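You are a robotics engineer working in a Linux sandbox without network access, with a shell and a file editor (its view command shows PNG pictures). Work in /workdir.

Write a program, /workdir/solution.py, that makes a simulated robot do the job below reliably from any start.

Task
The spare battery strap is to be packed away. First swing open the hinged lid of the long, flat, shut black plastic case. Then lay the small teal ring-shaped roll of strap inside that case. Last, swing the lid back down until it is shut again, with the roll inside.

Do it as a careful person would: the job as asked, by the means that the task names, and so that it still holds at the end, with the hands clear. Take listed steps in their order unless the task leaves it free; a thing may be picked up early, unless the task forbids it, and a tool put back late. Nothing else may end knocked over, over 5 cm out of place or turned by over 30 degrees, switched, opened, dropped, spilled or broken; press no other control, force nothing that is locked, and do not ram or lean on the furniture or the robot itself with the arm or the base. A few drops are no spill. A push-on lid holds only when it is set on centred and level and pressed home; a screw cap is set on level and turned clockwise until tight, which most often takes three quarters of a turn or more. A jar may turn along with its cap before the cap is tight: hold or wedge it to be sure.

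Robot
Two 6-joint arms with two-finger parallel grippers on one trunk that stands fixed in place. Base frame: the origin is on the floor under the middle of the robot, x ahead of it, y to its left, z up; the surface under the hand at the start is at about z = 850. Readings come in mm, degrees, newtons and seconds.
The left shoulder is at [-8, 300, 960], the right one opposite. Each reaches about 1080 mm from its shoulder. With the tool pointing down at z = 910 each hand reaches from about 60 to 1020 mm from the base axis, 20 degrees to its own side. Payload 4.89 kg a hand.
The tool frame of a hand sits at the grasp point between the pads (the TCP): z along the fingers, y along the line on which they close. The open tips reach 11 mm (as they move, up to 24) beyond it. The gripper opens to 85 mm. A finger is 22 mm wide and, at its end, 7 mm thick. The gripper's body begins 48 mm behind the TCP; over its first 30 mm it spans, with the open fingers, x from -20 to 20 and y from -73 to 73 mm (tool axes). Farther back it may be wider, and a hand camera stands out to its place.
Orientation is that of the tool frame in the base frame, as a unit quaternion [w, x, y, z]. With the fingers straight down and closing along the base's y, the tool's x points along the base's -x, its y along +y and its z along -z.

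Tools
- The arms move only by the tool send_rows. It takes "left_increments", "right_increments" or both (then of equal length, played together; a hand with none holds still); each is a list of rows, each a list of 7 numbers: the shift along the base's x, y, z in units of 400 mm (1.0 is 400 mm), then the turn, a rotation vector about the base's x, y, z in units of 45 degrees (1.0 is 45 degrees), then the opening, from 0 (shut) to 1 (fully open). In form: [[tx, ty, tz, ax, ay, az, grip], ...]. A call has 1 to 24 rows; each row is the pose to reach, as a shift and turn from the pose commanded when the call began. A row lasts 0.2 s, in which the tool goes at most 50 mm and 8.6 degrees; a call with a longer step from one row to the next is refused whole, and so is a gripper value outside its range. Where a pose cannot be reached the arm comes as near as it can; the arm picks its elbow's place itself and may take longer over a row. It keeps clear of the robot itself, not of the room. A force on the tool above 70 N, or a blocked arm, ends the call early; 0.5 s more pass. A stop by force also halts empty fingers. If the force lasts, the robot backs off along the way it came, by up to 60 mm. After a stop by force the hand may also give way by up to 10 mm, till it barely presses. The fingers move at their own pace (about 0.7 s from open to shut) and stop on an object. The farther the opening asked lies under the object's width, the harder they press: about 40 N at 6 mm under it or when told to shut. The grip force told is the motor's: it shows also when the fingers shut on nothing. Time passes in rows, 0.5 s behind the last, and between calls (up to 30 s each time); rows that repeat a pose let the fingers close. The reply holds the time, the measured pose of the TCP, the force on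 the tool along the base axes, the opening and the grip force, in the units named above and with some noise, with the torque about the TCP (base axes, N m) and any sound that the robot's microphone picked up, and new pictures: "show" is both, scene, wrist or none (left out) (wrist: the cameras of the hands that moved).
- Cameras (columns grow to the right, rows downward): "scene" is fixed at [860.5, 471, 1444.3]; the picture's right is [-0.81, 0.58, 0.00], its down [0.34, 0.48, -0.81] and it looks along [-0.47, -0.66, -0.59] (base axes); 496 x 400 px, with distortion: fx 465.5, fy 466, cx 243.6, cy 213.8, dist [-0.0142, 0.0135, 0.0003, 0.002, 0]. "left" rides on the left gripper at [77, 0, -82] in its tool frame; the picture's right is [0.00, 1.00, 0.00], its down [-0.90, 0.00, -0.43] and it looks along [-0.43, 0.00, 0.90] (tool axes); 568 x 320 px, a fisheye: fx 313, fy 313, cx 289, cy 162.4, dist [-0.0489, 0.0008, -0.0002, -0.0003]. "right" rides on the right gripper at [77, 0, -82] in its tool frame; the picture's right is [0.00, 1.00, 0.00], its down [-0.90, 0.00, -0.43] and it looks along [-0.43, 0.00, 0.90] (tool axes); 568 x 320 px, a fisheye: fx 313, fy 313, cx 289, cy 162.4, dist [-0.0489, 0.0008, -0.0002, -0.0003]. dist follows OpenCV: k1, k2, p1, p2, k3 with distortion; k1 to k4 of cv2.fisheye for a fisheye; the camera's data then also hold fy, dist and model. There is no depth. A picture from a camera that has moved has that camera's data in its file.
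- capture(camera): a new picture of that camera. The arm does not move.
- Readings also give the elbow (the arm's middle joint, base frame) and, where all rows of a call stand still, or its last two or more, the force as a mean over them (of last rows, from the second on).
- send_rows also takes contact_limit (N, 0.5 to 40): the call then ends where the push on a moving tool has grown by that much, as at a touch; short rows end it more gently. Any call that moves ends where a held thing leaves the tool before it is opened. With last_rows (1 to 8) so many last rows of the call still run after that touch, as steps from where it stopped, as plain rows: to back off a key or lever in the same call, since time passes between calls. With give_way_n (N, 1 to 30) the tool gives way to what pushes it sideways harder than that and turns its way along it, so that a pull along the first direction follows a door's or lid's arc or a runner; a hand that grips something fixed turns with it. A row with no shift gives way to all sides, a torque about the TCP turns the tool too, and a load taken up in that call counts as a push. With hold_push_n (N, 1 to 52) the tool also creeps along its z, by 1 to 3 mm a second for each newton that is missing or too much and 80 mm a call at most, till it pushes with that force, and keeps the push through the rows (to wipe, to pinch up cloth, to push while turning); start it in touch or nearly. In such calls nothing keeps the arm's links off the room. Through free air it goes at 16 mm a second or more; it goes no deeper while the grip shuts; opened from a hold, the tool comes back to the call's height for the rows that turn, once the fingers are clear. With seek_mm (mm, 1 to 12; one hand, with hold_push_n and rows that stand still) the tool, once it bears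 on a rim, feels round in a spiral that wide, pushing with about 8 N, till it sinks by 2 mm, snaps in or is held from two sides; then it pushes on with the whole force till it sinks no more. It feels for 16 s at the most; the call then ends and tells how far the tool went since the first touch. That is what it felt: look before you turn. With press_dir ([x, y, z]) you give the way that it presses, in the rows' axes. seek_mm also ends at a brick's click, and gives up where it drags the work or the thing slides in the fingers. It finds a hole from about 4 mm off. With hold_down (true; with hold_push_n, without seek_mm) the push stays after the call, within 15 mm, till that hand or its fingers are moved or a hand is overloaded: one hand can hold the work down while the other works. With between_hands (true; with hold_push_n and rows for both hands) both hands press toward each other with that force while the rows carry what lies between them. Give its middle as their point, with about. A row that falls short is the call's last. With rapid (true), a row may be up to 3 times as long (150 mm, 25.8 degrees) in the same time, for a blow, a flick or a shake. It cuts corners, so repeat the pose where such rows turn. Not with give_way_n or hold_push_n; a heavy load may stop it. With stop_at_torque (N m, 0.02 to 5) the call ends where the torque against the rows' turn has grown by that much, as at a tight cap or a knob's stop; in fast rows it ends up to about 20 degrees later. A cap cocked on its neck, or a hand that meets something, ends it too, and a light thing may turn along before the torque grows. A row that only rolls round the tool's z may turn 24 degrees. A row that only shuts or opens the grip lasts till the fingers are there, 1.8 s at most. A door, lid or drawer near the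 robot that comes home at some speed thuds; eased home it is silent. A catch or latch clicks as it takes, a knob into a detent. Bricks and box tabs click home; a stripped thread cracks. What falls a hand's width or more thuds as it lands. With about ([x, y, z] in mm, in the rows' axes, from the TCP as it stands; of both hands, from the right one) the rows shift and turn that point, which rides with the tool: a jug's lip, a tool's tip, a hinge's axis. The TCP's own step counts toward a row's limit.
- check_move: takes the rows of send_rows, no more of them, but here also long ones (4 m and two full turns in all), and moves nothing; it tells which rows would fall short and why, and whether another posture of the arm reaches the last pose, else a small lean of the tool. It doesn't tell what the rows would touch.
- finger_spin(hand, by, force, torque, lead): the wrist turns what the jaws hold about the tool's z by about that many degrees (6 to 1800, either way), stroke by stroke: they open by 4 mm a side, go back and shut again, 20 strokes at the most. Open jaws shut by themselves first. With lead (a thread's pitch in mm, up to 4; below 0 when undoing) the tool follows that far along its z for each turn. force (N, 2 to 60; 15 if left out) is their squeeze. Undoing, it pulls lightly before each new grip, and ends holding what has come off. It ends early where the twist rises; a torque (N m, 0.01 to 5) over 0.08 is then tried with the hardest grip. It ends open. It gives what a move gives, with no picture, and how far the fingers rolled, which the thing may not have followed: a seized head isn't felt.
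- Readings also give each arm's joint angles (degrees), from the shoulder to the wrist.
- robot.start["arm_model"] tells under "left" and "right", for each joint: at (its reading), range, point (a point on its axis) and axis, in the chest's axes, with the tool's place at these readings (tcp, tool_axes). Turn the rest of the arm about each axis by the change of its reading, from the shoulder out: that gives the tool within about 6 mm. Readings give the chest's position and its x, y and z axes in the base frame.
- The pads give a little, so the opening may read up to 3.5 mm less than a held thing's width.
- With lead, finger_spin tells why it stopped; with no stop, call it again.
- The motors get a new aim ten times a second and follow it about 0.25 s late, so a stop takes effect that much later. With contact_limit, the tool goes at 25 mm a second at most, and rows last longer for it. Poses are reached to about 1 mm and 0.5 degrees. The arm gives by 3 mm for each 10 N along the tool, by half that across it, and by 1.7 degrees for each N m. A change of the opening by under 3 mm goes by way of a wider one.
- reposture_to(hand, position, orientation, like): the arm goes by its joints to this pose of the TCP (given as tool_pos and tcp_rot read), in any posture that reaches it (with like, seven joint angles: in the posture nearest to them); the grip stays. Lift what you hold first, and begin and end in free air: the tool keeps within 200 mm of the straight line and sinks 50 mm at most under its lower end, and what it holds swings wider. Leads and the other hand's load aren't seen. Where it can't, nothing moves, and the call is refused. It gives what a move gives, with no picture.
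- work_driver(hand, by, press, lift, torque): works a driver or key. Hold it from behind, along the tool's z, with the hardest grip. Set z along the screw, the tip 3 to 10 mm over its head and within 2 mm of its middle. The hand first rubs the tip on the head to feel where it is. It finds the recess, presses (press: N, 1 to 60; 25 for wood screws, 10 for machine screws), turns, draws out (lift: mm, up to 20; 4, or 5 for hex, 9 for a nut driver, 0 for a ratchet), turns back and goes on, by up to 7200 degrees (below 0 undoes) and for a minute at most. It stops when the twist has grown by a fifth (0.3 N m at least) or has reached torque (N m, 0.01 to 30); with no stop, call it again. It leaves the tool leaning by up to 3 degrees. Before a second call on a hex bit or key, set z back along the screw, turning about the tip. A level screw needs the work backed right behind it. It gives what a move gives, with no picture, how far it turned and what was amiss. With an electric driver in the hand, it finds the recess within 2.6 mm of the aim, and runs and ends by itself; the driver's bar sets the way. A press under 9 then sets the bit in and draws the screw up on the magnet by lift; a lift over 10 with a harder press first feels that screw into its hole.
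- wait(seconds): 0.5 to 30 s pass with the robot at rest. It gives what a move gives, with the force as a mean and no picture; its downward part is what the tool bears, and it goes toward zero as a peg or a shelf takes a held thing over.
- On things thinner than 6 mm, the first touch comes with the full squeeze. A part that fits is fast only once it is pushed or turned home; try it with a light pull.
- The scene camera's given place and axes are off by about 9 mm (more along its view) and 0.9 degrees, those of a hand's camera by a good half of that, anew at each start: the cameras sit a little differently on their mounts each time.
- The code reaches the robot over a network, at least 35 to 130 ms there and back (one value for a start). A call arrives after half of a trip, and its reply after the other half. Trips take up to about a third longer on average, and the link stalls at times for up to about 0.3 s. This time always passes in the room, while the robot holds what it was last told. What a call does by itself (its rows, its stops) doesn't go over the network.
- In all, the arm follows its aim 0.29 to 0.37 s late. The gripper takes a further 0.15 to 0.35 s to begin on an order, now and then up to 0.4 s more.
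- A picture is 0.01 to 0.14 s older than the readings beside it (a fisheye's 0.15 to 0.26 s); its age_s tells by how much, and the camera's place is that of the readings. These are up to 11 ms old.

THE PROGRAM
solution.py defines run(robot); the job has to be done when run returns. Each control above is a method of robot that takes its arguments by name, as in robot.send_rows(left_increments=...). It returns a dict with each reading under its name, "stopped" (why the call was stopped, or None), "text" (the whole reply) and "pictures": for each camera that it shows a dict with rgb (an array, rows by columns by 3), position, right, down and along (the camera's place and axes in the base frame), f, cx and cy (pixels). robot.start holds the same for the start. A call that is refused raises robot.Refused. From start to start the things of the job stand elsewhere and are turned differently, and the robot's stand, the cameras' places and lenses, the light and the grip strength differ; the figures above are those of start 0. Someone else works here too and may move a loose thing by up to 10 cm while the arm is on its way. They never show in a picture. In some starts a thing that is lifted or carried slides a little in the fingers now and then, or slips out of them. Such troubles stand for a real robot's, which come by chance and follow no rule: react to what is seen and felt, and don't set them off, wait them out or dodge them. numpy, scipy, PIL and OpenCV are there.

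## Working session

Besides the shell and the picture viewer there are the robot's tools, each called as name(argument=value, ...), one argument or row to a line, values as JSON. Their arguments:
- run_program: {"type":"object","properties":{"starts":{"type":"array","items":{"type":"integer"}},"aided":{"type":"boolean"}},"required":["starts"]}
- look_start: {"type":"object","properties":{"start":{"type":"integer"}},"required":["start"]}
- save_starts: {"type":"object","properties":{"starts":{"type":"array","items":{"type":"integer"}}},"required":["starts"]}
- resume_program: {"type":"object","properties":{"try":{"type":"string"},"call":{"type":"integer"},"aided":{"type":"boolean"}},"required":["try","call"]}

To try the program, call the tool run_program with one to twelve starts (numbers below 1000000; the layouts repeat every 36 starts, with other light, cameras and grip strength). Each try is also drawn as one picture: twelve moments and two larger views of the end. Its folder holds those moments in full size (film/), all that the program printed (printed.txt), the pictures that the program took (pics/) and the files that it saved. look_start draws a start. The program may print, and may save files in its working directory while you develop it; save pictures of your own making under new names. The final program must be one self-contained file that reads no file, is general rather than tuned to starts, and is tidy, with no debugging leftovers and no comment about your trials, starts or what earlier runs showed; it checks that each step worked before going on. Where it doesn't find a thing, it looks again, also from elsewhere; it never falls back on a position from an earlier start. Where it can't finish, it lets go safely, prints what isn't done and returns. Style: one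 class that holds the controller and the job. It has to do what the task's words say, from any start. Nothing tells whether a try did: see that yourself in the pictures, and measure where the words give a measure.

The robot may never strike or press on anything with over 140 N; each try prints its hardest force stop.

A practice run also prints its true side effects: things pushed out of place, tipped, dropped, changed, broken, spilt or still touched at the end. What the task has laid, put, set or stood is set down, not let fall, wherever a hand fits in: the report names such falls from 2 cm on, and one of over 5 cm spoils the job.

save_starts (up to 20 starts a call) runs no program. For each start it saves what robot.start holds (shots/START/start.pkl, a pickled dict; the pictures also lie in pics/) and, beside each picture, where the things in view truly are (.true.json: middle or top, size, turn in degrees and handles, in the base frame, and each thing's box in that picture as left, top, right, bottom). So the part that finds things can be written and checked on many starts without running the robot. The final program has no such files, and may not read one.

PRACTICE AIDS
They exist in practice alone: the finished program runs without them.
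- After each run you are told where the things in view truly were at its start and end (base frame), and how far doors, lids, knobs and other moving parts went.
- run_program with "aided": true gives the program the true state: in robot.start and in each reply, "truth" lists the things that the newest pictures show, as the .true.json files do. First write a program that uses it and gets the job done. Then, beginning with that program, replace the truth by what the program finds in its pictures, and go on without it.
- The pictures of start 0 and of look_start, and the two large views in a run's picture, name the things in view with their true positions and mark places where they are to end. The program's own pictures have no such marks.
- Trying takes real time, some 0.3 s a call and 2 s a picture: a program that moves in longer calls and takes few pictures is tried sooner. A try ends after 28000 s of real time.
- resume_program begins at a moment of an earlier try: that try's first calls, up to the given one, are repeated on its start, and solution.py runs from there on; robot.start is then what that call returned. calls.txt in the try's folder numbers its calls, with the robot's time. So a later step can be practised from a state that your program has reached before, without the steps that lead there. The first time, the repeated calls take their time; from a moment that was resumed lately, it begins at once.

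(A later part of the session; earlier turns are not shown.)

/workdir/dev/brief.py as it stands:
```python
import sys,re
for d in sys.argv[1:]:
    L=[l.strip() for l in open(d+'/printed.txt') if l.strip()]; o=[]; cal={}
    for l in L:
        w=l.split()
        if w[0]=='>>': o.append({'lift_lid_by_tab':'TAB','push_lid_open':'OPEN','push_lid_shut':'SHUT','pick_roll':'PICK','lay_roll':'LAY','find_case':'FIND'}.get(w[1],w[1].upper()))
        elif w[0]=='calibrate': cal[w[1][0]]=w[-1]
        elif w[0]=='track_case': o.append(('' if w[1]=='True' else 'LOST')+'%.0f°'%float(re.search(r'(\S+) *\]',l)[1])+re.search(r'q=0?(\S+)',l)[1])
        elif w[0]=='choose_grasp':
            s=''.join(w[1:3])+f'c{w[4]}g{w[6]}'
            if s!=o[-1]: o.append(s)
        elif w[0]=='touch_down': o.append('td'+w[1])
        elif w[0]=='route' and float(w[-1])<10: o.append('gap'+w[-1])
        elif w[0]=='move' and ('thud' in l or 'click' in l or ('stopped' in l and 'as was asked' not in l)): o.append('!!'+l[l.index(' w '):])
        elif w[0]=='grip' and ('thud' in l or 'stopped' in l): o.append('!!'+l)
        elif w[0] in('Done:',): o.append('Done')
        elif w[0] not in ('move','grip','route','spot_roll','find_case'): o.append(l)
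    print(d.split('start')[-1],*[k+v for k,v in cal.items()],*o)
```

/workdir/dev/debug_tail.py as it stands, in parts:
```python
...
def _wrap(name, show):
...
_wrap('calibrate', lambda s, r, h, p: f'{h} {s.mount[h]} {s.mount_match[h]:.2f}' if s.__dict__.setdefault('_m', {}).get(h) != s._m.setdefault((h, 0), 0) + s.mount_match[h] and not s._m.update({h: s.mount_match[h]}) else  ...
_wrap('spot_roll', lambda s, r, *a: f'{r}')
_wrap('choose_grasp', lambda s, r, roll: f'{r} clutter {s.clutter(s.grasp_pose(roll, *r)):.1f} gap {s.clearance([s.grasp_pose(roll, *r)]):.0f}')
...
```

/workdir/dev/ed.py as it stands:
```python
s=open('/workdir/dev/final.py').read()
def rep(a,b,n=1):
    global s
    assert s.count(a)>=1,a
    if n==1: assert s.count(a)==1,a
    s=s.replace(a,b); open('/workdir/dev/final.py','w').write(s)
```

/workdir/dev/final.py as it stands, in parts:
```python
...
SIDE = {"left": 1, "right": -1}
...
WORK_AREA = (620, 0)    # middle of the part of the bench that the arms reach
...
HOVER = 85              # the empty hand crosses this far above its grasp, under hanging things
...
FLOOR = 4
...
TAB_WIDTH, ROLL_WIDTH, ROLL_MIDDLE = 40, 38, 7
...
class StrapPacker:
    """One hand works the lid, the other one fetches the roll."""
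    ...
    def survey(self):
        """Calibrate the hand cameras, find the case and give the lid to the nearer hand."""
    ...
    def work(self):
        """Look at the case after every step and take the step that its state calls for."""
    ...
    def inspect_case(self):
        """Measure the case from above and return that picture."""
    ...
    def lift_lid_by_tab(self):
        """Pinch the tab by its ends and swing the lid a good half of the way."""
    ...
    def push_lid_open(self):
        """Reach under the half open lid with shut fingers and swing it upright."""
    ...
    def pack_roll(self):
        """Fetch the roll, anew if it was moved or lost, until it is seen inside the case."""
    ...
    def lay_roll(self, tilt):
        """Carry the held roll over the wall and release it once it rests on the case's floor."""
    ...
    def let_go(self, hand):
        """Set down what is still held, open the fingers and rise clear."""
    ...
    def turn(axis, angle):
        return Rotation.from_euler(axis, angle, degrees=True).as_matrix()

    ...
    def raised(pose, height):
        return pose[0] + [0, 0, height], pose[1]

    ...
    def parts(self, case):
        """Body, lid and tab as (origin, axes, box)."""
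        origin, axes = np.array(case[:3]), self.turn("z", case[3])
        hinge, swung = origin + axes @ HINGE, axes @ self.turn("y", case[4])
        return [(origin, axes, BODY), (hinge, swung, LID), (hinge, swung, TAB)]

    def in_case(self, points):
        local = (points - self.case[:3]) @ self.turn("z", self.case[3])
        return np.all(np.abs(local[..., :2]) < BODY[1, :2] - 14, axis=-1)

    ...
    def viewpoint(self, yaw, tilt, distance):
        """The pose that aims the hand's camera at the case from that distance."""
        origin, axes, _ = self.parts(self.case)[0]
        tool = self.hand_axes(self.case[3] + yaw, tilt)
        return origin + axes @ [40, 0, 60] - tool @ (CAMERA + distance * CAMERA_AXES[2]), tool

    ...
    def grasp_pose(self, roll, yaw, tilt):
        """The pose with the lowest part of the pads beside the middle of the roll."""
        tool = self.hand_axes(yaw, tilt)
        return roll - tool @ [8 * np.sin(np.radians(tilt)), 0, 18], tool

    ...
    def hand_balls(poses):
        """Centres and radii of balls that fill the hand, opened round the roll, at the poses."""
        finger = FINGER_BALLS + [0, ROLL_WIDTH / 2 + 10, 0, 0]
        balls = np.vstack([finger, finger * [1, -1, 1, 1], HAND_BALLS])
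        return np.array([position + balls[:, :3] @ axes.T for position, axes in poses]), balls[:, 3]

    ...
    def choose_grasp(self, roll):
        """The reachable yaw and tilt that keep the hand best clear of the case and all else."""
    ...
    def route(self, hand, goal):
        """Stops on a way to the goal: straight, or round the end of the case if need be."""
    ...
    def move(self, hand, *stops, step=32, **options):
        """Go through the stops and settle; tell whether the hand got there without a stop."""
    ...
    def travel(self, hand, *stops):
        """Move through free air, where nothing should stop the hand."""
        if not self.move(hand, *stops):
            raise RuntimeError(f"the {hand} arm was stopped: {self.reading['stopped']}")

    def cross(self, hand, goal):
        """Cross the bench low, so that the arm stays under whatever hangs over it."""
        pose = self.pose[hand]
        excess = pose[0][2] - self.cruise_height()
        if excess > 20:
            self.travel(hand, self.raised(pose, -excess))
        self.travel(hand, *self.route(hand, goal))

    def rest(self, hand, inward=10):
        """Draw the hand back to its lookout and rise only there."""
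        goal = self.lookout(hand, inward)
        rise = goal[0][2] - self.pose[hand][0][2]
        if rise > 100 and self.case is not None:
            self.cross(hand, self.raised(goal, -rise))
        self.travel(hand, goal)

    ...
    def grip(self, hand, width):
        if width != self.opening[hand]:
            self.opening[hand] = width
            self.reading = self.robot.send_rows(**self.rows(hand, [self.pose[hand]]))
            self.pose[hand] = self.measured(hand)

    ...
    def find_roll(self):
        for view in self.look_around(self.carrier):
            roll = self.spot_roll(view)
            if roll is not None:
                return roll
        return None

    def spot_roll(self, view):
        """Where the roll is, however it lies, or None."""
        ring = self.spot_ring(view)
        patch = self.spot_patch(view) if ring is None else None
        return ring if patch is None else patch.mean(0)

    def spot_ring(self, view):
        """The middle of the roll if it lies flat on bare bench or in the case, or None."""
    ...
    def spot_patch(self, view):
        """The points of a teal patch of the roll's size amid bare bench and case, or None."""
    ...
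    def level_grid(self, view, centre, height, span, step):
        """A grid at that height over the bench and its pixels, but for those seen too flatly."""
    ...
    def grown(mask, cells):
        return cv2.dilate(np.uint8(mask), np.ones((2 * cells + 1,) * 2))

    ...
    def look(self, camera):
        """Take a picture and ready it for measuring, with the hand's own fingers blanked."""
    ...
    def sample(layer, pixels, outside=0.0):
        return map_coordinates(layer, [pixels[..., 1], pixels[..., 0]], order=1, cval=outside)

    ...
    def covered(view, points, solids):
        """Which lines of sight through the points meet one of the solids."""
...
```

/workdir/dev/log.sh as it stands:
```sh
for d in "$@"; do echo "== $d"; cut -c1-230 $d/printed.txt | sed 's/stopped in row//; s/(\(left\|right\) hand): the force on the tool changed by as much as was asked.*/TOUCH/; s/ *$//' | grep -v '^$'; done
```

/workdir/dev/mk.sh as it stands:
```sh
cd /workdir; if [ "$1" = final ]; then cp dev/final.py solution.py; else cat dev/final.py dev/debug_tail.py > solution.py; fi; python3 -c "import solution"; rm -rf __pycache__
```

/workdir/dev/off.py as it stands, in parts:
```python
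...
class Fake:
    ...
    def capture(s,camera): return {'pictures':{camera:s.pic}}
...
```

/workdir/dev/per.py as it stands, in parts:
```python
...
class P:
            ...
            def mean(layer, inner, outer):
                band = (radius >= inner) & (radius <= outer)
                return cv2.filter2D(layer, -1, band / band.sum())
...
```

```bash
cd /workdir/dev; cat > e3.py <<'EOF'
from ed import rep
import ed
def cut(a,b): s=ed.s; return s[s.index(a):s.index(b)]
rep("        self.dbg = score.max(), centre\n","")
rep(cut("    def spot_patch","    def level_grid"), '''    def spot_patch(self, view):
        """The points of a light teal patch of the roll's size amid bare bench and case, or None."""
        step, found = 2, []
        points, pixels = self.level_grid(view, WORK_AREA, FLOOR + ROLL_WIDTH / 2, 420, step)
        teal = self.sample(view["teal"], pixels) > 0.5
        count, labels = cv2.connectedComponents(self.grown(teal, 1))
        sizes = np.bincount(labels[teal], minlength=count) * step ** 2
        for label in np.flatnonzero((sizes > 200) & (sizes < 2500)):
            patch = teal & (labels == label)
            border = self.grown(patch, 10) > self.grown(patch, 4)
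            light = self.sample(view["light"], pixels[patch]) > 0.75
            clear = ((self.sample(view["bare"], pixels[border]) > 0.5)
                     | self.covered(view, points[border], self.parts(self.case)))
            if light.mean() > 0.2 and clear.mean() > 0.7:
                found.append(points[patch])
        return max(found, key=len, default=None)

''')
rep('''            if roll is not None:
                return roll
        return None
''','''            if roll is not None:
                return roll
        raise RuntimeError("the roll is nowhere to be seen")
''')
rep("roll = self.spot_roll(self.inspect_case())","roll = self.spot_ring(self.inspect_case())")
rep(cut("    def pack_roll","        grasp = self.grasp_pose(seen, yaw, tilt)"), '''    def pack_roll(self):
        """Fetch the roll, anew if it was moved or lost, until it is seen inside the case."""
        hand = self.carrier
        self.travel(self.opener, self.viewpoint(45 * SIDE[hand], 20, 480))
        roll = self.find_roll()
        for _ in range(12):
            self.cross(hand, self.raised(self.grasp_pose(roll, *self.choose_grasp(roll)), HOVER))
            view = self.look(hand)
            ring, patch = self.spot_ring(view), self.spot_patch(view)
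            if ring is not None and not self.in_case(ring):
                tilt = self.pick_roll(ring) if np.linalg.norm(ring - roll) < 40 else None
                if tilt is not None:
                    self.lay_roll(tilt)
            elif patch is not None and np.linalg.norm(patch.mean(0) - roll) < 40:
                self.topple_roll(patch)
            self.let_go(hand)
            roll = self.find_roll()
            if self.in_case(roll):
                self.rest(hand)
                return
        raise RuntimeError("the roll could not be brought into the case")

    def topple_roll(self, patch):
        """Stroke a roll that stands on edge or leans down flat, broadside and away from walls."""
        hand, middle = self.carrier, patch.mean(0)
        ways = [self.turn("z", angle)[:, 0] for angle in range(0, 360, 10)]
        way = max(ways, key=lambda way: min(self.gap(middle + 20 * way, 0), 32)
                  - 2 * np.std(patch @ way))
        top = middle + [0, 0, ROLL_WIDTH / 2 + ROLL_MIDDLE]
        pose = self.grasp_pose(top, *self.choose_grasp(top))
        self.grip(hand, 0)
        self.cross(hand, self.raised(pose, 50))
        if self.move(hand, self.raised(pose, 10), step=5, contact_limit=3):
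            self.move(hand, self.raised(pose, -30), step=1.2, contact_limit=2)
        position, axes = self.raised(self.pose[hand], -1)
        self.move(hand, (position, axes), (position + 30 * way, axes), step=3, contact_limit=15)
        self.travel(hand, self.raised(self.pose[hand], 45))

    def pick_roll(self, roll):
        """Grip the roll across its outside and lift it; return the hand's tilt if it is held."""
        hand = self.carrier
        yaw, tilt = self.choose_grasp(roll)
''')
rep("grasp = self.grasp_pose(seen, yaw, tilt)","grasp = self.grasp_pose(roll, yaw, tilt)")
rep('''between = self.spot_roll(self.look(hand))
        if between is None or np.linalg.norm(between - seen) > 7:''','''between = self.spot_ring(self.look(hand))
        if between is None or np.linalg.norm(between - roll) > 7:''')
rep('''        """The least gap between hand and case over the poses; the lid gets extra room."""
        centres, radii = self.hand_balls(poses)
''','''        """The least gap between hand and case over the poses."""
        return self.gap(*self.hand_balls(poses))

    def gap(self, centres, radii):
        """The least gap between the balls and the case; the lid gets extra room."""
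''')
EOF
python3 e3.py
python3 - <<'EOF'
s=open('/workdir/dev/debug_tail.py').read()
s=s.replace("_wrap('spot_roll', lambda s, r, *a: f'{r}')","_wrap('spot_ring', lambda s, r, *a: f'{r}')\n_wrap('spot_patch', lambda s, r, *a: f'{r if r is None else (r.mean(0), len(r) * 4)}')")
open('/workdir/dev/debug_tail.py','w').write(s)
s=open('/workdir/dev/brief.py').read()
s=s.replace("'spot_roll',","'spot_roll','spot_ring','spot_patch',")
open('/workdir/dev/brief.py','w').write(s)
EOF
bash mk.sh; sed -n 40,52p ../runs/012_start37/calls.txt
```

```text
40 79.6 s send_rows
41 80.8 s send_rows
42 80.9 s capture
43 82.9 s send_rows
44 85.3 s send_rows
45 85.4 s capture
46 88.3 s send_rows
47 90.0 s send_rows
48 91.4 s send_rows
49 93.1 s send_rows
50 93.2 s capture
51 93.5 s check_move
52 93.5 s check_move
```

run_program(
  starts=[37],
)

```text
start 37: the program ran to its end; ended at 140 s after 66 calls; force stops 0; side effects: none; picture: runs/013_start37/film.png
truly, at the start (base frame, mm): battery case lid middle [669.0, -175.0, 888.0], turned to -0.0 degrees (shut 0.0, open 92.0); hook and loop roll middle [687.0, 47.0, 856.0], turned -139.0 degrees; battery case top [669.0, -175.0, 854.0], turned -90.0 degrees; transmitter power switch middle [807.0, -533.0, 1042.0], slid to 0.0 (shut 0.0, open 8.0); steering wheel middle [766.0, -594.0, 1002.0], turned to 0.0 degrees (shut 0.0, open 35.0); steering trim knob middle [807.0, -582.0, 1043.0], turned to -0.0 degrees (shut -90.0, open 90.0); pliers handle middle [489.0, 242.0, 858.0], turned to 0.0 degrees (shut 0.0, open 32.0); pliers middle [496.0, 273.0, 857.0], turned -153.0 degrees; throttle trigger middle [810.0, -541.0, 951.0], turned to -0.0 degrees (shut 0.0, open 24.0); radio transmitter middle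 [810.0, -568.0, 966.0], turned -90.0 degrees; battery case middle [669.0, -175.0, 867.0], turned -90.0 degrees; hex driver middle [689.0, 217.0, 859.0], turned 1.0 degrees; charging lead plug middle [765.0, -273.0, 853.0], turned 0.0 degrees; front wheel middle [478.0, 403.0, 896.0], turned -86.0 degrees; red charging lead middle [823.0, -365.0, 853.0]; black charging lead middle [826.0, -358.0, 854.0]
truly, at the end (base frame, mm): battery case lid middle [667.0, -175.0, 888.0], turned to -0.0 degrees (shut 0.0, open 92.0); hook and loop roll middle [650.0, -124.0, 860.0], turned -120.0 degrees; battery case top [667.0, -175.0, 854.0], turned -90.0 degrees; battery case middle [667.0, -175.0, 867.0], turned -90.0 degrees; pack C connector middle [756.0, -161.0, 879.0], turned to -0.0 degrees (shut 0.0, open 40.0); pliers handle middle [489.0, 242.0, 858.0], turned to 0.0 degrees (shut 0.0, open 32.0); pliers middle [496.0, 273.0, 857.0], turned -153.0 degrees; battery pack middle [756.0, -147.0, 869.0], turned -90.0 degrees; charging lead plug middle [765.0, -273.0, 853.0], turned 0.0 degrees; pack D connector middle [856.0, -161.0, 879.0], turned to -0.0 degrees (shut 0.0, open 40.0); body clip middle [624.0, 363.0, 914.0], turned -144.0 degrees; left body post middle [626.0, 359.0, 909.0], turned to -0.0 degrees (shut -90.0, open 90.0); battery pack middle [856.0, -147.0, 869.0], turned -90.0 degrees; hex driver middle [689.0, 217.0, 859.0], turned 1.0 degrees; black charging lead middle [826.0, -358.0, 854.0]; red charging lead middle [823.0, -365.0, 853.0]
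truly, parts that move: battery case lid turns from 0 (shut) to 92 (open) degrees: -0 at the start, -0 to 90.5 on the way, -0 at the end; transmitter power switch slides from 0 (shut) to 8 (open) mm: 0 at the start, 0 to 0 on the way, 0 at the end; steering wheel turns from 0 (shut) to 35 (open) degrees: 0 at the start, 0 to 0 on the way, 0 at the end; steering trim knob turns from -90 (shut) to 90 (open) degrees: -0 at the start, -0 to -0 on the way, -0 at the end; pliers handle turns from 0 (shut) to 32 (open) degrees: 0 at the start, 0 to 0 on the way, 0 at the end; throttle trigger turns from 0 (shut) to 24 (open) degrees: -0 at the start, -0 to -0 on the way, -0 at the end; right body post turns from -90 (shut) to 90 (open) degrees: -0 at the start, -0 to -0 on the way, -0 at the end; left body post turns from -90 (shut) to 90 (open) degrees: -0 at the start, -0 to -0 on the way, -0 at the end
```

```bash
cd /workdir; python3 dev/brief.py runs/013*; cat > dev/resume_tail.py <<'EOF'

def run(robot):
    p = StrapPacker(robot)
    p.case = np.array([669., -175, 849, 0, 91])
    p.run()
    print(' ' * 3000)
EOF
cat dev/final.py dev/debug_tail.py dev/resume_tail.py > solution.py
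```

```text
37 l0.85 r0.98 FIND -0°.78 TAB 0°.83 53°.89 OPEN 91°.93 (-15,10)c0.0g30 PICK (-15,10)c0.0g32 td-0.1 LAY 91°.90 !! w 0.0  stopped in row 8 (left hand): the held thing left the tool; the commanded pose is now the measured one td22.7 90°.76 91°.91 SHUT 1°.80 Done
```

resume_program(
  try="012_start37",
  call=49,
)

```text
start 37: the program ran to its end; ended at 239 s after 68 calls; force stops 0; side effects: none; picture: runs/014_start37/film.png
truly, at the start (base frame, mm): battery case lid middle [669.0, -175.0, 888.0], turned to -0.0 degrees (shut 0.0, open 92.0); hook and loop roll middle [687.0, 47.0, 856.0], turned -139.0 degrees; battery case top [669.0, -175.0, 854.0], turned -90.0 degrees; transmitter power switch middle [807.0, -533.0, 1042.0], slid to 0.0 (shut 0.0, open 8.0); steering wheel middle [766.0, -594.0, 1002.0], turned to 0.0 degrees (shut 0.0, open 35.0); steering trim knob middle [807.0, -582.0, 1043.0], turned to -0.0 degrees (shut -90.0, open 90.0); pliers handle middle [489.0, 242.0, 858.0], turned to 0.0 degrees (shut 0.0, open 32.0); pliers middle [496.0, 273.0, 857.0], turned -153.0 degrees; throttle trigger middle [810.0, -541.0, 951.0], turned to -0.0 degrees (shut 0.0, open 24.0); radio transmitter middle [810.0, -568.0, 966.0], turned -90.0 degrees; battery case middle [669.0, -175.0, 867.0], turned -90.0 degrees; hex driver middle [689.0, 217.0, 859.0], turned 1.0 degrees; charging lead plug middle [765.0, -273.0, 853.0], turned 0.0 degrees; front wheel middle [478.0, 403.0, 896.0], turned -86.0 degrees; red charging lead middle [823.0, -365.0, 853.0]; black charging lead middle [826.0, -358.0, 854.0]
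truly, at the end (base frame, mm): battery case lid middle [669.0, -174.0, 888.0], turned to -0.0 degrees (shut 0.0, open 92.0); hook and loop roll middle [668.0, -124.0, 860.0], turned 126.0 degrees; battery case top [670.0, -174.0, 854.0], turned -90.0 degrees; battery case middle [670.0, -174.0, 867.0], turned -90.0 degrees; pack C connector middle [756.0, -161.0, 879.0], turned to -0.0 degrees (shut 0.0, open 40.0); pliers handle middle [489.0, 242.0, 858.0], turned to 0.0 degrees (shut 0.0, open 32.0); pliers middle [496.0, 273.0, 857.0], turned -153.0 degrees; battery pack middle [756.0, -147.0, 869.0], turned -90.0 degrees; charging lead plug middle [765.0, -273.0, 853.0], turned 0.0 degrees; pack D connector middle [856.0, -161.0, 879.0], turned to -0.0 degrees (shut 0.0, open 40.0); body clip middle [624.0, 363.0, 914.0], turned -144.0 degrees; left body post middle [626.0, 359.0, 909.0], turned to -0.0 degrees (shut -90.0, open 90.0); battery pack middle [856.0, -147.0, 869.0], turned -90.0 degrees; hex driver middle [689.0, 217.0, 859.0], turned 1.0 degrees; black charging lead middle [826.0, -358.0, 854.0]; red charging lead middle [823.0, -365.0, 853.0]
truly, parts that move: battery case lid turns from 0 (shut) to 92 (open) degrees: -0 at the start, -0 to 91.2 on the way, -0 at the end; transmitter power switch slides from 0 (shut) to 8 (open) mm: 0 at the start, 0 to 0 on the way, 0 at the end; steering wheel turns from 0 (shut) to 35 (open) degrees: 0 at the start, 0 to 0 on the way, 0 at the end; steering trim knob turns from -90 (shut) to 90 (open) degrees: -0 at the start, -0 to -0 on the way, -0 at the end; pliers handle turns from 0 (shut) to 32 (open) degrees: 0 at the start, 0 to 0 on the way, 0 at the end; throttle trigger turns from 0 (shut) to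 24 (open) degrees: -0 at the start, -0 to -0 on the way, -0 at the end; pack A connector turns from 0 (shut) to 40 (open) degrees: -0 at the start, -0 to -0 on the way, -0 at the end; left steering knuckle turns from -14 (shut) to 14 (open) degrees: 0 at the start, 0 to 0 on the way, 0 at the end
```

```bash
cd /workdir; bash dev/log.sh runs/014_start37 | head -50; bash dev/log.sh runs/013_start37 | sed -n '/lay_roll/,$p'; ls runs/014_start37/pics | grep png | tr '\n' ' '
```

```text
== runs/014_start37
   calibrate left [0. 0. 0. 0. 0. 0.] 0.50
   route 1 gap 42
   move left [399.2 201.4 958.4] err 1.7 F [0.7 1.2 0. ] w 85.3
   move left [ 400.   202.9 1121. ] err 3.1 F [0.4 0.8 0. ] w 85.3
   calibrate left [  0.8  -1.4 -13.3  -0.    0.   -0. ] 0.69
   move left [ 399.2  202.  1119.5] err 2.2 F [-1.   0.5  0.2] w 85.3
   calibrate left [  1.2  -1.2 -10.7   0.   -0.1  -0.2] 1.00
   calibrate right [ 0.9  1.5  7.4  0.   0.1 -0. ] 0.94
>> find_case t 105.8
   find_case [ 668.5 -175.5  849.7    0.    91.9] 0.99
   track_case True [ 669.6 -173.8  849.4   -0.1   91.3] q=0.88 other 91 0.88
   spot_ring None
   spot_ring None
   spot_patch None
   spot_ring None
   spot_patch None
   move left [ 399.6  201.9 1120.6] err 2.0 F [-0.1 -0.2 -0.5] w 85.3
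   spot_ring None
   spot_patch (array([684.7, -33. , 872.4]), 2012)
   choose_grasp (0, 20) clutter 14.7 gap 14
   route 1 gap 21
   move left [680.5 -31.4 974.6] err 1.8 F [-0.8 -0.4 -0.4] w 85.3
   spot_ring None
   spot_patch (array([688.2, -32.1, 872.4]), 536)
>> topple_roll t 133.1
   choose_grasp (-30, 20) clutter 3.4 gap 14
   grip left 0 -> 0.0 17.6N
   route 1 gap 20
   move left [684.3 -30.5 967.6] err 1.6 F [-0.5 -0.3 -0.1] w 0.0
   move left [685.2 -30.7 909.9] err 23.7 F [-0.5  0.   0. ] w 0.0   3 TOUCH
   grip left 58 -> 58.3 0.1N
   move left [684.7   0.  962.7] err 1.6 F [ 0.   0.2 -0.3] w 58.3
   grip left 85 -> 84.9 0.0N
   spot_ring [701.5  -9.  856.4]
   choose_grasp (-75, 20) clutter 0.0 gap 9
   route 1 gap 16
   spot_ring [700.   -8.5 856.4]
   spot_patch (array([697.8,   0.8, 872.4]), 756)
>> pick_roll t 161.4
   choose_grasp (-75, 20) clutter 0.0 gap 9
   route 1 gap 17
   move left [699.6  -6.2 960.3] err 1.7 F [-0.2  0.4 -0.1] w 58.3
   move left [699.1  -5.3 880.1] err 1.9 F [0.6 0.4 0. ] w 58.3
   move left [699.3  -5.3 872. ] err 6.8 F [ 0.1 -0.8 -1. ] w 58.3   13 TOUCH
   touch_down -0.2 at [699.3  -5.3 872. ]
   spot_ring [701.  -10.  856.4]
   grip left 0 -> 38.9 21.0N
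>> lay_roll t 178.3
   track_case True [ 669.  -175.6  849.3    0.1   91.9] q=1.00 other 92 1.00
>> lay_roll t 82.6
   track_case True [ 667.6 -174.8  848.1    0.3   91.3] q=0.90 other 91 0.90
   route 1 gap 12
   move left [ 650.2 -124.4  901.7] err 16.7 F [ 0.3 -0.7 -0.1] w 0.0   8 (left hand): the held thing left the tool; the commanded pose is now the measured one
   touch_down 22.7 at [ 650.2 -124.4  901.7]
   track_case True [ 668.2 -174.5  847.1   -0.    90.3] q=0.76 other 1 0.60
   route 1 gap 28
   grip left 58 -> 57.9 0.1N
   move left [ 650.6 -124.3  955.4] err 2.0 F [ 1.7 -1.  -0.4] w 57.9
   grip left 85 -> 84.9 0.1N
   spot_ring [ 654.  -125.   854.1]
   route 1 gap 47
   track_case True [ 668.3 -174.4  847.6    0.2   91.1] q=0.91 other 91 0.91
   spot_ring [ 653.5 -122.5  854.6]
>> push_lid_shut t 110.4
   grip right 0 -> 0.0 18.2N
   move right [ 634.4 -173.9  915. ] err 11.1 F [-0.5 -0.5  0.9] w 0.0   8 TOUCH
   track_case True [ 668.  -174.6  848.4    0.     1. ] q=0.80 other 1 0.80
   spot_ring None
Done: the roll lies in the case and the lid is shut.
064_left.png 068_left.png 071_left.png 072_right.png 073_right.png 077_right.png 080_left.png 082_left.png 084_left.png 089_left.png 104_left.png 107_left.png 115_left.png 119_right.png 128_left.png 133_right.png 145_right.png 
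```

```bash
cd /workdir; cat > dev/stage_tail.py <<'EOF'

def true_roll(p):
    for cam in ('left', 'right', 'scene'):
        for t in p.robot.capture(camera=cam).get('truth', []):
            if 'roll' in t['name']:
                return (np.array(t['centre']) - [*p.case[:2], 850]) @ p.turn('z', p.case[3]), t['tilt']
def run(robot):
    p = StrapPacker(robot)
    p.survey(); p.inspect_case(); p.lift_lid_by_tab(); p.inspect_case(); p.push_lid_open(); p.inspect_case()
    rng = np.random.default_rng(int(abs(p.case[0] * 1000)))
    hand = p.carrier
    for k in range(6):
        p.travel(p.opener, p.viewpoint(45, 20, 480))
        tilt = None
        for _ in range(4):
            roll = p.find_roll()
            p.cross(hand, p.raised(p.grasp_pose(roll, *p.choose_grasp(roll)), HOVER))
            roll = p.spot_ring(p.look(hand))
            if roll is None: break
            tilt = p.pick_roll(roll + [0, 0, 4 * p.in_case(roll)])
            if tilt is not None: break
            p.let_go(hand)
        off = rng.uniform(-14, 14)
        uv = [rng.uniform(-40, 12), 131.5 + off] if rng.random() < 0.65 else [-56 + off, rng.uniform(40, 120)]
        if tilt is not None:
            o, A, _ = p.parts(p.case)[0]
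            p.move(hand, *p.route(hand, p.grasp_pose(o + A @ [*uv, 56], p.case[3], tilt)), step=25)
            p.grip(hand, 58)
        p.let_go(hand)
        print('#### staged', np.round(uv), tilt, true_roll(p), 't', p.reading['clock'])
        if p.in_case(p.find_roll()):
            p.rest(hand)
        else:
            p.pack_roll()
        for _ in range(4):
            r = p.spot_ring(p.inspect_case())
            if r is not None and p.in_case(r): break
            print('#### again', true_roll(p))
            p.pack_roll()
        print('#### result', r is not None, true_roll(p), 'case', p.case, 't', p.reading['clock'])
    p.work()
    print(' ' * 3000)
EOF
cat dev/final.py dev/debug_tail.py dev/stage_tail.py > solution.py
```

```text
(no output)
```

run_program(
  starts=[21,23,28,33],
  aided=true,
)

```text
start 21: the program ran to its end; ended at 848 s after 472 calls; force stops 0; side effects: none; picture: runs/015_start21/film.png
truly, at the start (base frame, mm): battery case lid middle [619.0, -175.0, 888.0], turned to -0.0 degrees (shut 0.0, open 92.0); hook and loop roll middle [710.0, 118.0, 856.0], turned 92.0 degrees; battery case top [619.0, -175.0, 854.0], turned -90.0 degrees; hex driver middle [639.0, 217.0, 859.0], turned 1.0 degrees; body clip middle [481.0, 354.0, 914.0], turned -65.0 degrees; right body post middle [485.0, 355.0, 909.0], turned to -0.0 degrees (shut -90.0, open 90.0); left body post middle [576.0, 359.0, 909.0], turned to -0.0 degrees (shut -90.0, open 90.0); pliers handle middle [439.0, 242.0, 858.0], turned to 0.0 degrees (shut 0.0, open 32.0); pliers middle [446.0, 273.0, 857.0], turned -153.0 degrees; battery case middle [619.0, -175.0, 867.0], turned -90.0 degrees; front wheel middle [428.0, 403.0,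 896.0], turned -86.0 degrees; left steering knuckle middle [625.0, 415.0, 896.0], turned to 0.0 degrees (shut -14.0, open 14.0); front wheel middle [631.0, 416.0, 896.0], turned 94.0 degrees; pack C connector middle [706.0, -161.0, 879.0], turned to -0.0 degrees (shut 0.0, open 40.0); transmitter power switch middle [757.0, -533.0, 1042.0], slid to 0.0 (shut 0.0, open 8.0); charging lead plug middle [715.0, -273.0, 853.0], turned 0.0 degrees
truly, at the end (base frame, mm): battery case lid middle [622.0, -177.0, 888.0], turned to -0.0 degrees (shut 0.0, open 92.0); hook and loop roll middle [595.0, -101.0, 860.0], turned -160.0 degrees; battery case top [622.0, -177.0, 854.0], turned -89.0 degrees; battery case middle [622.0, -177.0, 867.0], turned -89.0 degrees; pack C connector middle [706.0, -161.0, 879.0], turned to -0.0 degrees (shut 0.0, open 40.0); pliers handle middle [439.0, 242.0, 858.0], turned to 0.0 degrees (shut 0.0, open 32.0); pliers middle [446.0, 273.0, 857.0], turned -153.0 degrees; right body post middle [485.0, 355.0, 909.0], turned to -0.0 degrees (shut -90.0, open 90.0); battery pack middle [706.0, -147.0, 869.0], turned -90.0 degrees; right front axle middle [422.0, 403.0, 896.0], turned to -0.0 degrees (shut 0.0, open 360.0); front wheel middle [428.0, 403.0, 896.0], turned -86.0 degrees; charging lead plug middle [715.0, -273.0, 853.0], turned 0.0 degrees; body clip middle [574.0, 363.0, 914.0], turned -144.0 degrees; left body post middle [576.0, 359.0, 909.0], turned to -0.0 degrees (shut -90.0, open 90.0); hex driver middle [639.0, 217.0, 859.0], turned 1.0 degrees; pack D connector middle [806.0, -161.0, 879.0], turned to -0.0 degrees (shut 0.0, open 40.0)
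truly, parts that move: battery case lid turns from 0 (shut) to 92 (open) degrees: -0 at the start, -0 to 91.6 on the way, -0 at the end; right body post turns from -90 (shut) to 90 (open) degrees: -0 at the start, -0 to -0 on the way, -0 at the end; left body post turns from -90 (shut) to 90 (open) degrees: -0 at the start, -0 to -0 on the way, -0 at the end; pliers handle turns from 0 (shut) to 32 (open) degrees: 0 at the start, 0 to 0 on the way, 0 at the end; left steering knuckle turns from -14 (shut) to 14 (open) degrees: 0 at the start, 0 to 0 on the way, 0 at the end; pack C connector turns from 0 (shut) to 40 (open) degrees: -0 at the start, -0 to -0 on the way, -0 at the end; transmitter power switch slides from 0 (shut) to 8 (open) mm: 0 at the start, 0 to 0 on the way, 0 at the end; right front axle turns from 0 (shut) to 360 (open) degrees: -0 at the start, -0 to -0 on the way, -0 at the end

start 23: the program ran to its end; ended at 705 s after 402 calls; force stops 0; side effects: none; picture: runs/015_start23/film.png
truly, at the start (base frame, mm): battery case lid middle [569.0, -175.0, 888.0], turned to -0.0 degrees (shut 0.0, open 92.0); hook and loop roll middle [709.0, 128.0, 856.0], turned -32.0 degrees; battery case top [569.0, -175.0, 854.0], turned -90.0 degrees; transmitter power switch middle [707.0, -533.0, 1042.0], slid to 0.0 (shut 0.0, open 8.0); steering wheel middle [666.0, -594.0, 1002.0], turned to 0.0 degrees (shut 0.0, open 35.0); steering trim knob middle [707.0, -582.0, 1043.0], turned to -0.0 degrees (shut -90.0, open 90.0); throttle trigger middle [710.0, -541.0, 951.0], turned to -0.0 degrees (shut 0.0, open 24.0); charging lead plug middle [665.0, -273.0, 853.0], turned 0.0 degrees; battery case middle [569.0, -175.0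, 867.0], turned -90.0 degrees; radio transmitter middle [710.0, -568.0, 966.0], turned -90.0 degrees; hex driver middle [589.0, 217.0, 859.0], turned 1.0 degrees; pliers handle middle [389.0, 242.0, 858.0], turned to 0.0 degrees (shut 0.0, open 32.0); red charging lead middle [723.0, -365.0, 853.0]; black charging lead middle [726.0, -358.0, 854.0]; pack C connector middle [656.0, -161.0, 879.0], turned to -0.0 degrees (shut 0.0, open 40.0); right body post middle [435.0, 355.0, 909.0], turned to -0.0 degrees (shut -90.0, open 90.0)
truly, at the end (base frame, mm): battery case lid middle [572.0, -177.0, 888.0], turned to -0.0 degrees (shut 0.0, open 92.0); hook and loop roll middle [582.0, -120.0, 860.0], turned -82.0 degrees; battery case top [573.0, -177.0, 854.0], turned -90.0 degrees; body clip middle [431.0, 354.0, 914.0], turned -65.0 degrees; battery case middle [573.0, -177.0, 867.0], turned -90.0 degrees; right body post middle [435.0, 355.0, 909.0], turned to -0.0 degrees (shut -90.0, open 90.0); pliers handle middle [389.0, 242.0, 858.0], turned to 0.0 degrees (shut 0.0, open 32.0); pliers middle [396.0, 273.0, 857.0], turned -153.0 degrees; pack C connector middle [656.0, -161.0, 879.0], turned to -0.0 degrees (shut 0.0, open 40.0); battery pack middle [656.0, -147.0, 869.0], turned -90.0 degrees; body clip middle [524.0, 363.0, 914.0], turned -144.0 degrees; left body post middle [526.0, 359.0, 909.0], turned to -0.0 degrees (shut -90.0, open 90.0); hex driver middle [589.0, 217.0, 859.0], turned 1.0 degrees; front wheel middle [378.0, 403.0, 896.0], turned -86.0 degrees; right front axle middle [372.0, 403.0, 896.0], turned to -0.0 degrees (shut 0.0, open 360.0); charging lead plug middle [665.0, -273.0, 853.0], turned 0.0 degrees
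truly, parts that move: battery case lid turns from 0 (shut) to 92 (open) degrees: -0 at the start, -0 to 90.6 on the way, -0 at the end; transmitter power switch slides from 0 (shut) to 8 (open) mm: 0 at the start, 0 to 0 on the way, 0 at the end; steering wheel turns from 0 (shut) to 35 (open) degrees: 0 at the start, 0 to 0 on the way, 0 at the end; steering trim knob turns from -90 (shut) to 90 (open) degrees: -0 at the start, -0 to -0 on the way, -0 at the end; throttle trigger turns from 0 (shut) to 24 (open) degrees: -0 at the start, -0 to -0 on the way, -0 at the end; pliers handle turns from 0 (shut) to 32 (open) degrees: 0 at the start, 0 to 0 on the way, 0 at the end; pack C connector turns from 0 (shut) to 40 (open) degrees: -0 at the start, -0 to -0 on the way, -0 at the end; right body post turns from -90 (shut) to 90 (open) degrees: -0 at the start, -0 to -0 on the way, -0 at the end

start 28: the program ran to its end; ended at 834 s after 466 calls; force stops 0; side effects: none; picture: runs/015_start28/film.png
truly, at the start (base frame, mm): battery case lid middle [569.0, -175.0, 888.0], turned to -0.0 degrees (shut 0.0, open 92.0); hook and loop roll middle [833.0, 33.0, 856.0], turned -137.0 degrees; battery case top [569.0, -175.0, 854.0], turned -90.0 degrees; transmitter power switch middle [707.0, -533.0, 1042.0], slid to 0.0 (shut 0.0, open 8.0); pliers handle middle [389.0, 242.0, 858.0], turned to 0.0 degrees (shut 0.0, open 32.0); steering trim knob middle [707.0, -582.0, 1043.0], turned to -0.0 degrees (shut -90.0, open 90.0); steering wheel middle [666.0, -594.0, 1002.0], turned to 0.0 degrees (shut 0.0, open 35.0); pliers middle [396.0, 273.0, 857.0], turned -153.0 degrees; hex driver middle [589.0, 217.0, 859.0], turned 1.0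 degrees; body clip middle [431.0, 354.0, 914.0], turned -65.0 degrees; right body post middle [435.0, 355.0, 909.0], turned to -0.0 degrees (shut -90.0, open 90.0); throttle trigger middle [710.0, -541.0, 951.0], turned to -0.0 degrees (shut 0.0, open 24.0); battery case middle [569.0, -175.0, 867.0], turned -90.0 degrees; left body post middle [526.0, 359.0, 909.0], turned to -0.0 degrees (shut -90.0, open 90.0)
truly, at the end (base frame, mm): battery case lid middle [571.0, -175.0, 888.0], turned to -0.0 degrees (shut 0.0, open 92.0); hook and loop roll middle [563.0, -71.0, 860.0], turned 91.0 degrees; battery case top [572.0, -175.0, 854.0], turned -90.0 degrees; body clip middle [431.0, 354.0, 914.0], turned -65.0 degrees; battery case middle [572.0, -175.0, 867.0], turned -90.0 degrees; right body post middle [435.0, 355.0, 909.0], turned to -0.0 degrees (shut -90.0, open 90.0); pliers handle middle [389.0, 242.0, 858.0], turned to 0.0 degrees (shut 0.0, open 32.0); pliers middle [396.0, 273.0, 857.0], turned -153.0 degrees; pack C connector middle [656.0, -161.0, 879.0], turned to -0.0 degrees (shut 0.0, open 40.0); battery pack middle [656.0, -147.0, 869.0], turned -90.0 degrees; body clip middle [524.0, 363.0, 914.0], turned -144.0 degrees; left body post middle [526.0, 359.0, 909.0], turned to -0.0 degrees (shut -90.0, open 90.0); hex driver middle [589.0, 217.0, 859.0], turned 1.0 degrees; front wheel middle [378.0, 403.0, 896.0], turned -86.0 degrees; right front axle middle [372.0, 403.0, 896.0], turned to -0.0 degrees (shut 0.0, open 360.0); charging lead plug middle [665.0, -273.0, 853.0], turned 0.0 degrees
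truly, parts that move: battery case lid turns from 0 (shut) to 92 (open) degrees: -0 at the start, -0 to 90.1 on the way, -0 at the end; transmitter power switch slides from 0 (shut) to 8 (open) mm: 0 at the start, 0 to 0 on the way, 0 at the end; pliers handle turns from 0 (shut) to 32 (open) degrees: 0 at the start, 0 to 0 on the way, 0 at the end; steering trim knob turns from -90 (shut) to 90 (open) degrees: -0 at the start, -0 to -0 on the way, -0 at the end; steering wheel turns from 0 (shut) to 35 (open) degrees: 0 at the start, 0 to 0 on the way, 0 at the end; right body post turns from -90 (shut) to 90 (open) degrees: -0 at the start, -0 to -0 on the way, -0 at the end; throttle trigger turns from 0 (shut) to 24 (open) degrees: -0 at the start, -0 to -0 on the way, -0 at the end; left body post turns from -90 (shut) to 90 (open) degrees: -0 at the start, -0 to -0 on the way, -0 at the end

start 33: the program crashed; ended at 830 s after 448 calls; force stops 0; side effects: pack case was pushed out of place; picture: runs/015_start33/film.png
truly, at the start (base frame, mm): battery case lid middle [668.0, -175.0, 888.0], turned to -0.0 degrees (shut 0.0, open 92.0); hook and loop roll middle [906.0, 103.0, 856.0], turned 67.0 degrees; battery case top [669.0, -175.0, 854.0], turned -90.0 degrees; battery case middle [669.0, -175.0, 867.0], turned -90.0 degrees; steering trim knob middle [807.0, -582.0, 1043.0], turned to -0.0 degrees (shut -90.0, open 90.0); steering wheel middle [765.0, -594.0, 1002.0], turned to 0.0 degrees (shut 0.0, open 35.0); pliers handle middle [489.0, 242.0, 858.0], turned to 0.0 degrees (shut 0.0, open 32.0); charging lead plug middle [765.0, -273.0, 853.0], turned 0.0 degrees; pliers middle [496.0, 273.0, 857.0], turned -153.0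 degrees; pack C connector middle [756.0, -161.0, 879.0], turned to -0.0 degrees (shut 0.0, open 40.0); throttle trigger middle [810.0, -541.0, 951.0], turned to -0.0 degrees (shut 0.0, open 24.0); body clip middle [531.0, 354.0, 914.0], turned -65.0 degrees; battery pack middle [756.0, -147.0, 869.0], turned -90.0 degrees; right body post middle [536.0, 355.0, 909.0], turned to -0.0 degrees (shut -90.0, open 90.0); radio transmitter middle [810.0, -568.0, 966.0], turned -90.0 degrees; red charging lead middle [823.0, -365.0, 853.0]
truly, at the end (base frame, mm): battery case lid middle [714.0, -217.0, 973.0], turned to 89.7 degrees (shut 0.0, open 92.0); hook and loop roll middle [671.0, -104.0, 872.0], turned 89.0 degrees; battery case top [680.0, -216.0, 869.0], turned -91.0 degrees; pliers handle middle [489.0, 242.0, 858.0], turned to 0.0 degrees (shut 0.0, open 32.0); pliers middle [496.0, 273.0, 857.0], turned -153.0 degrees; right body post middle [536.0, 355.0, 909.0], turned to -0.0 degrees (shut -90.0, open 90.0); front wheel middle [478.0, 403.0, 896.0], turned -86.0 degrees; left body post middle [626.0, 359.0, 909.0], turned to -0.0 degrees (shut -90.0, open 90.0); hex driver middle [689.0, 217.0, 859.0], turned 1.0 degrees; red battery lead middle [494.0, 479.0, 908.0]; black battery lead middle [500.0, 479.0, 909.0]; battery case middle [676.0, -216.0, 881.0], turned -91.0 degrees; right front battery strap middle [499.0, 490.0, 895.0], turned -90.0 degrees; right battery plug middle [494.0, 510.0, 907.0], turned 3.0 degrees; pack A connector middle [493.0, 534.0, 907.0], turned to -0.0 degrees (shut 0.0, open 40.0); left steering knuckle middle [675.0, 415.0, 896.0], turned to 0.0 degrees (shut -14.0, open 14.0)
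truly, parts that move: battery case lid turns from 0 (shut) to 92 (open) degrees: -0 at the start, -0 to 92 on the way, 89.7 at the end; steering trim knob turns from -90 (shut) to 90 (open) degrees: -0 at the start, -0 to -0 on the way, -0 at the end; steering wheel turns from 0 (shut) to 35 (open) degrees: 0 at the start, 0 to 0 on the way, 0 at the end; pliers handle turns from 0 (shut) to 32 (open) degrees: 0 at the start, 0 to 0 on the way, 0 at the end; pack C connector turns from 0 (shut) to 40 (open) degrees: -0 at the start, -0 to -0 on the way, -0 at the end; throttle trigger turns from 0 (shut) to 24 (open) degrees: -0 at the start, -0 to -0 on the way, -0 at the end; right body post turns from -90 (shut) to 90 (open) degrees: -0 at the start, -0 to -0 on the way, -0 at the end; left body post turns from -90 (shut) to 90 (open) degrees: -0 at the start, -0 to -0 on the way, -0 at the end
3.4] err 28.6 F [-0.3 -0.1 -3.1] w 41.8  stopped in row 21 (left hand): the force on the tool changed by as much as was asked; the commanded pose now l
   grip left 58 -> 57.8 0.0N  
   grip left 85 -> 85.5 0.1N  
   spot_ring [ 682.5 -105.   856. ]
   choose_grasp (0, 10) clutter 13.8 gap -3
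   route 1 gap 33
   spot_ring [ 681.5 -105.   856. ]
>> pick_roll t 774.9
   choose_grasp (0, 10) clutter 14.6 gap -3
   route 1 gap 34
   move left [ 679.3 -104.4  941.6] err 59.7 F [-1.4  0.2  1.8] w 58.1  stopped in row 11 (left hand): the force on the tool changed by as much as was asked; the commanded pose now l
   touch_down 65.6 at [ 679.3 -104.4  941.6]
   grip left 58 -> 58.1 0.0N  stopped in row 11 (left hand): the force on the tool changed by as much as was asked; the commanded pose now lies on the row's line, as far along as the tool got
   grip left 85 -> 85.2 0.1N  
   spot_ring [ 682.5 -105.   856. ]
   choose_grasp (0, 10) clutter 13.8 gap -3
   route 1 gap 33
   spot_ring [ 682.5 -105.   856. ]
>> pick_roll t 784.5
   choose_grasp (0, 20) clutter 12.5 gap -3
   route 1 gap 32
   move left [ 678.3 -106.1  933.3] err 51.5 F [-0.3 -0.5  1. ] w 58.0  stopped in row 13 (left hand): the force on the tool changed by as much as was asked; the commanded pose now l
   touch_down 57.5 at [ 678.3 -106.1  933.3]
   grip left 58 -> 58.0 0.0N  stopped in row 13 (left hand): the force on the tool changed by as much as was asked; the commanded pose now lies on the row's line, as far along as the tool got
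   grip left 85 -> 85.0 0.1N  
#### staged [-22. 121.] None (array([ -8.2, 108. ,  22. ]), 165) t 792.8
   spot_ring [ 684. -105.  856.]
   route 1 gap 33
   track_case False [ 679.2 -212.   849.    -0.    91.2] q=0.50 other -3 0.42
>> find_case t 804.2
Traceback (most recent call last):
  File "solution.py", line 812, in run
    r = p.spot_ring(p.inspect_case())
                    ~~~~~~~~~~~~~~^^
  File "solution.py", line 120, in inspect_case
    self.find_case()
    ~~~~~~~~~~~~~~^^
  File "solution.py", line 747, in g
    r = f(self, *a, **k)
  File "solution.py", line 747, in g
    r = f(self, *a, **k)
  File "solution.py", line 473, in find_case
    raise RuntimeError("the case is nowhere to be seen")
RuntimeError: the case is nowhere to be seen
```

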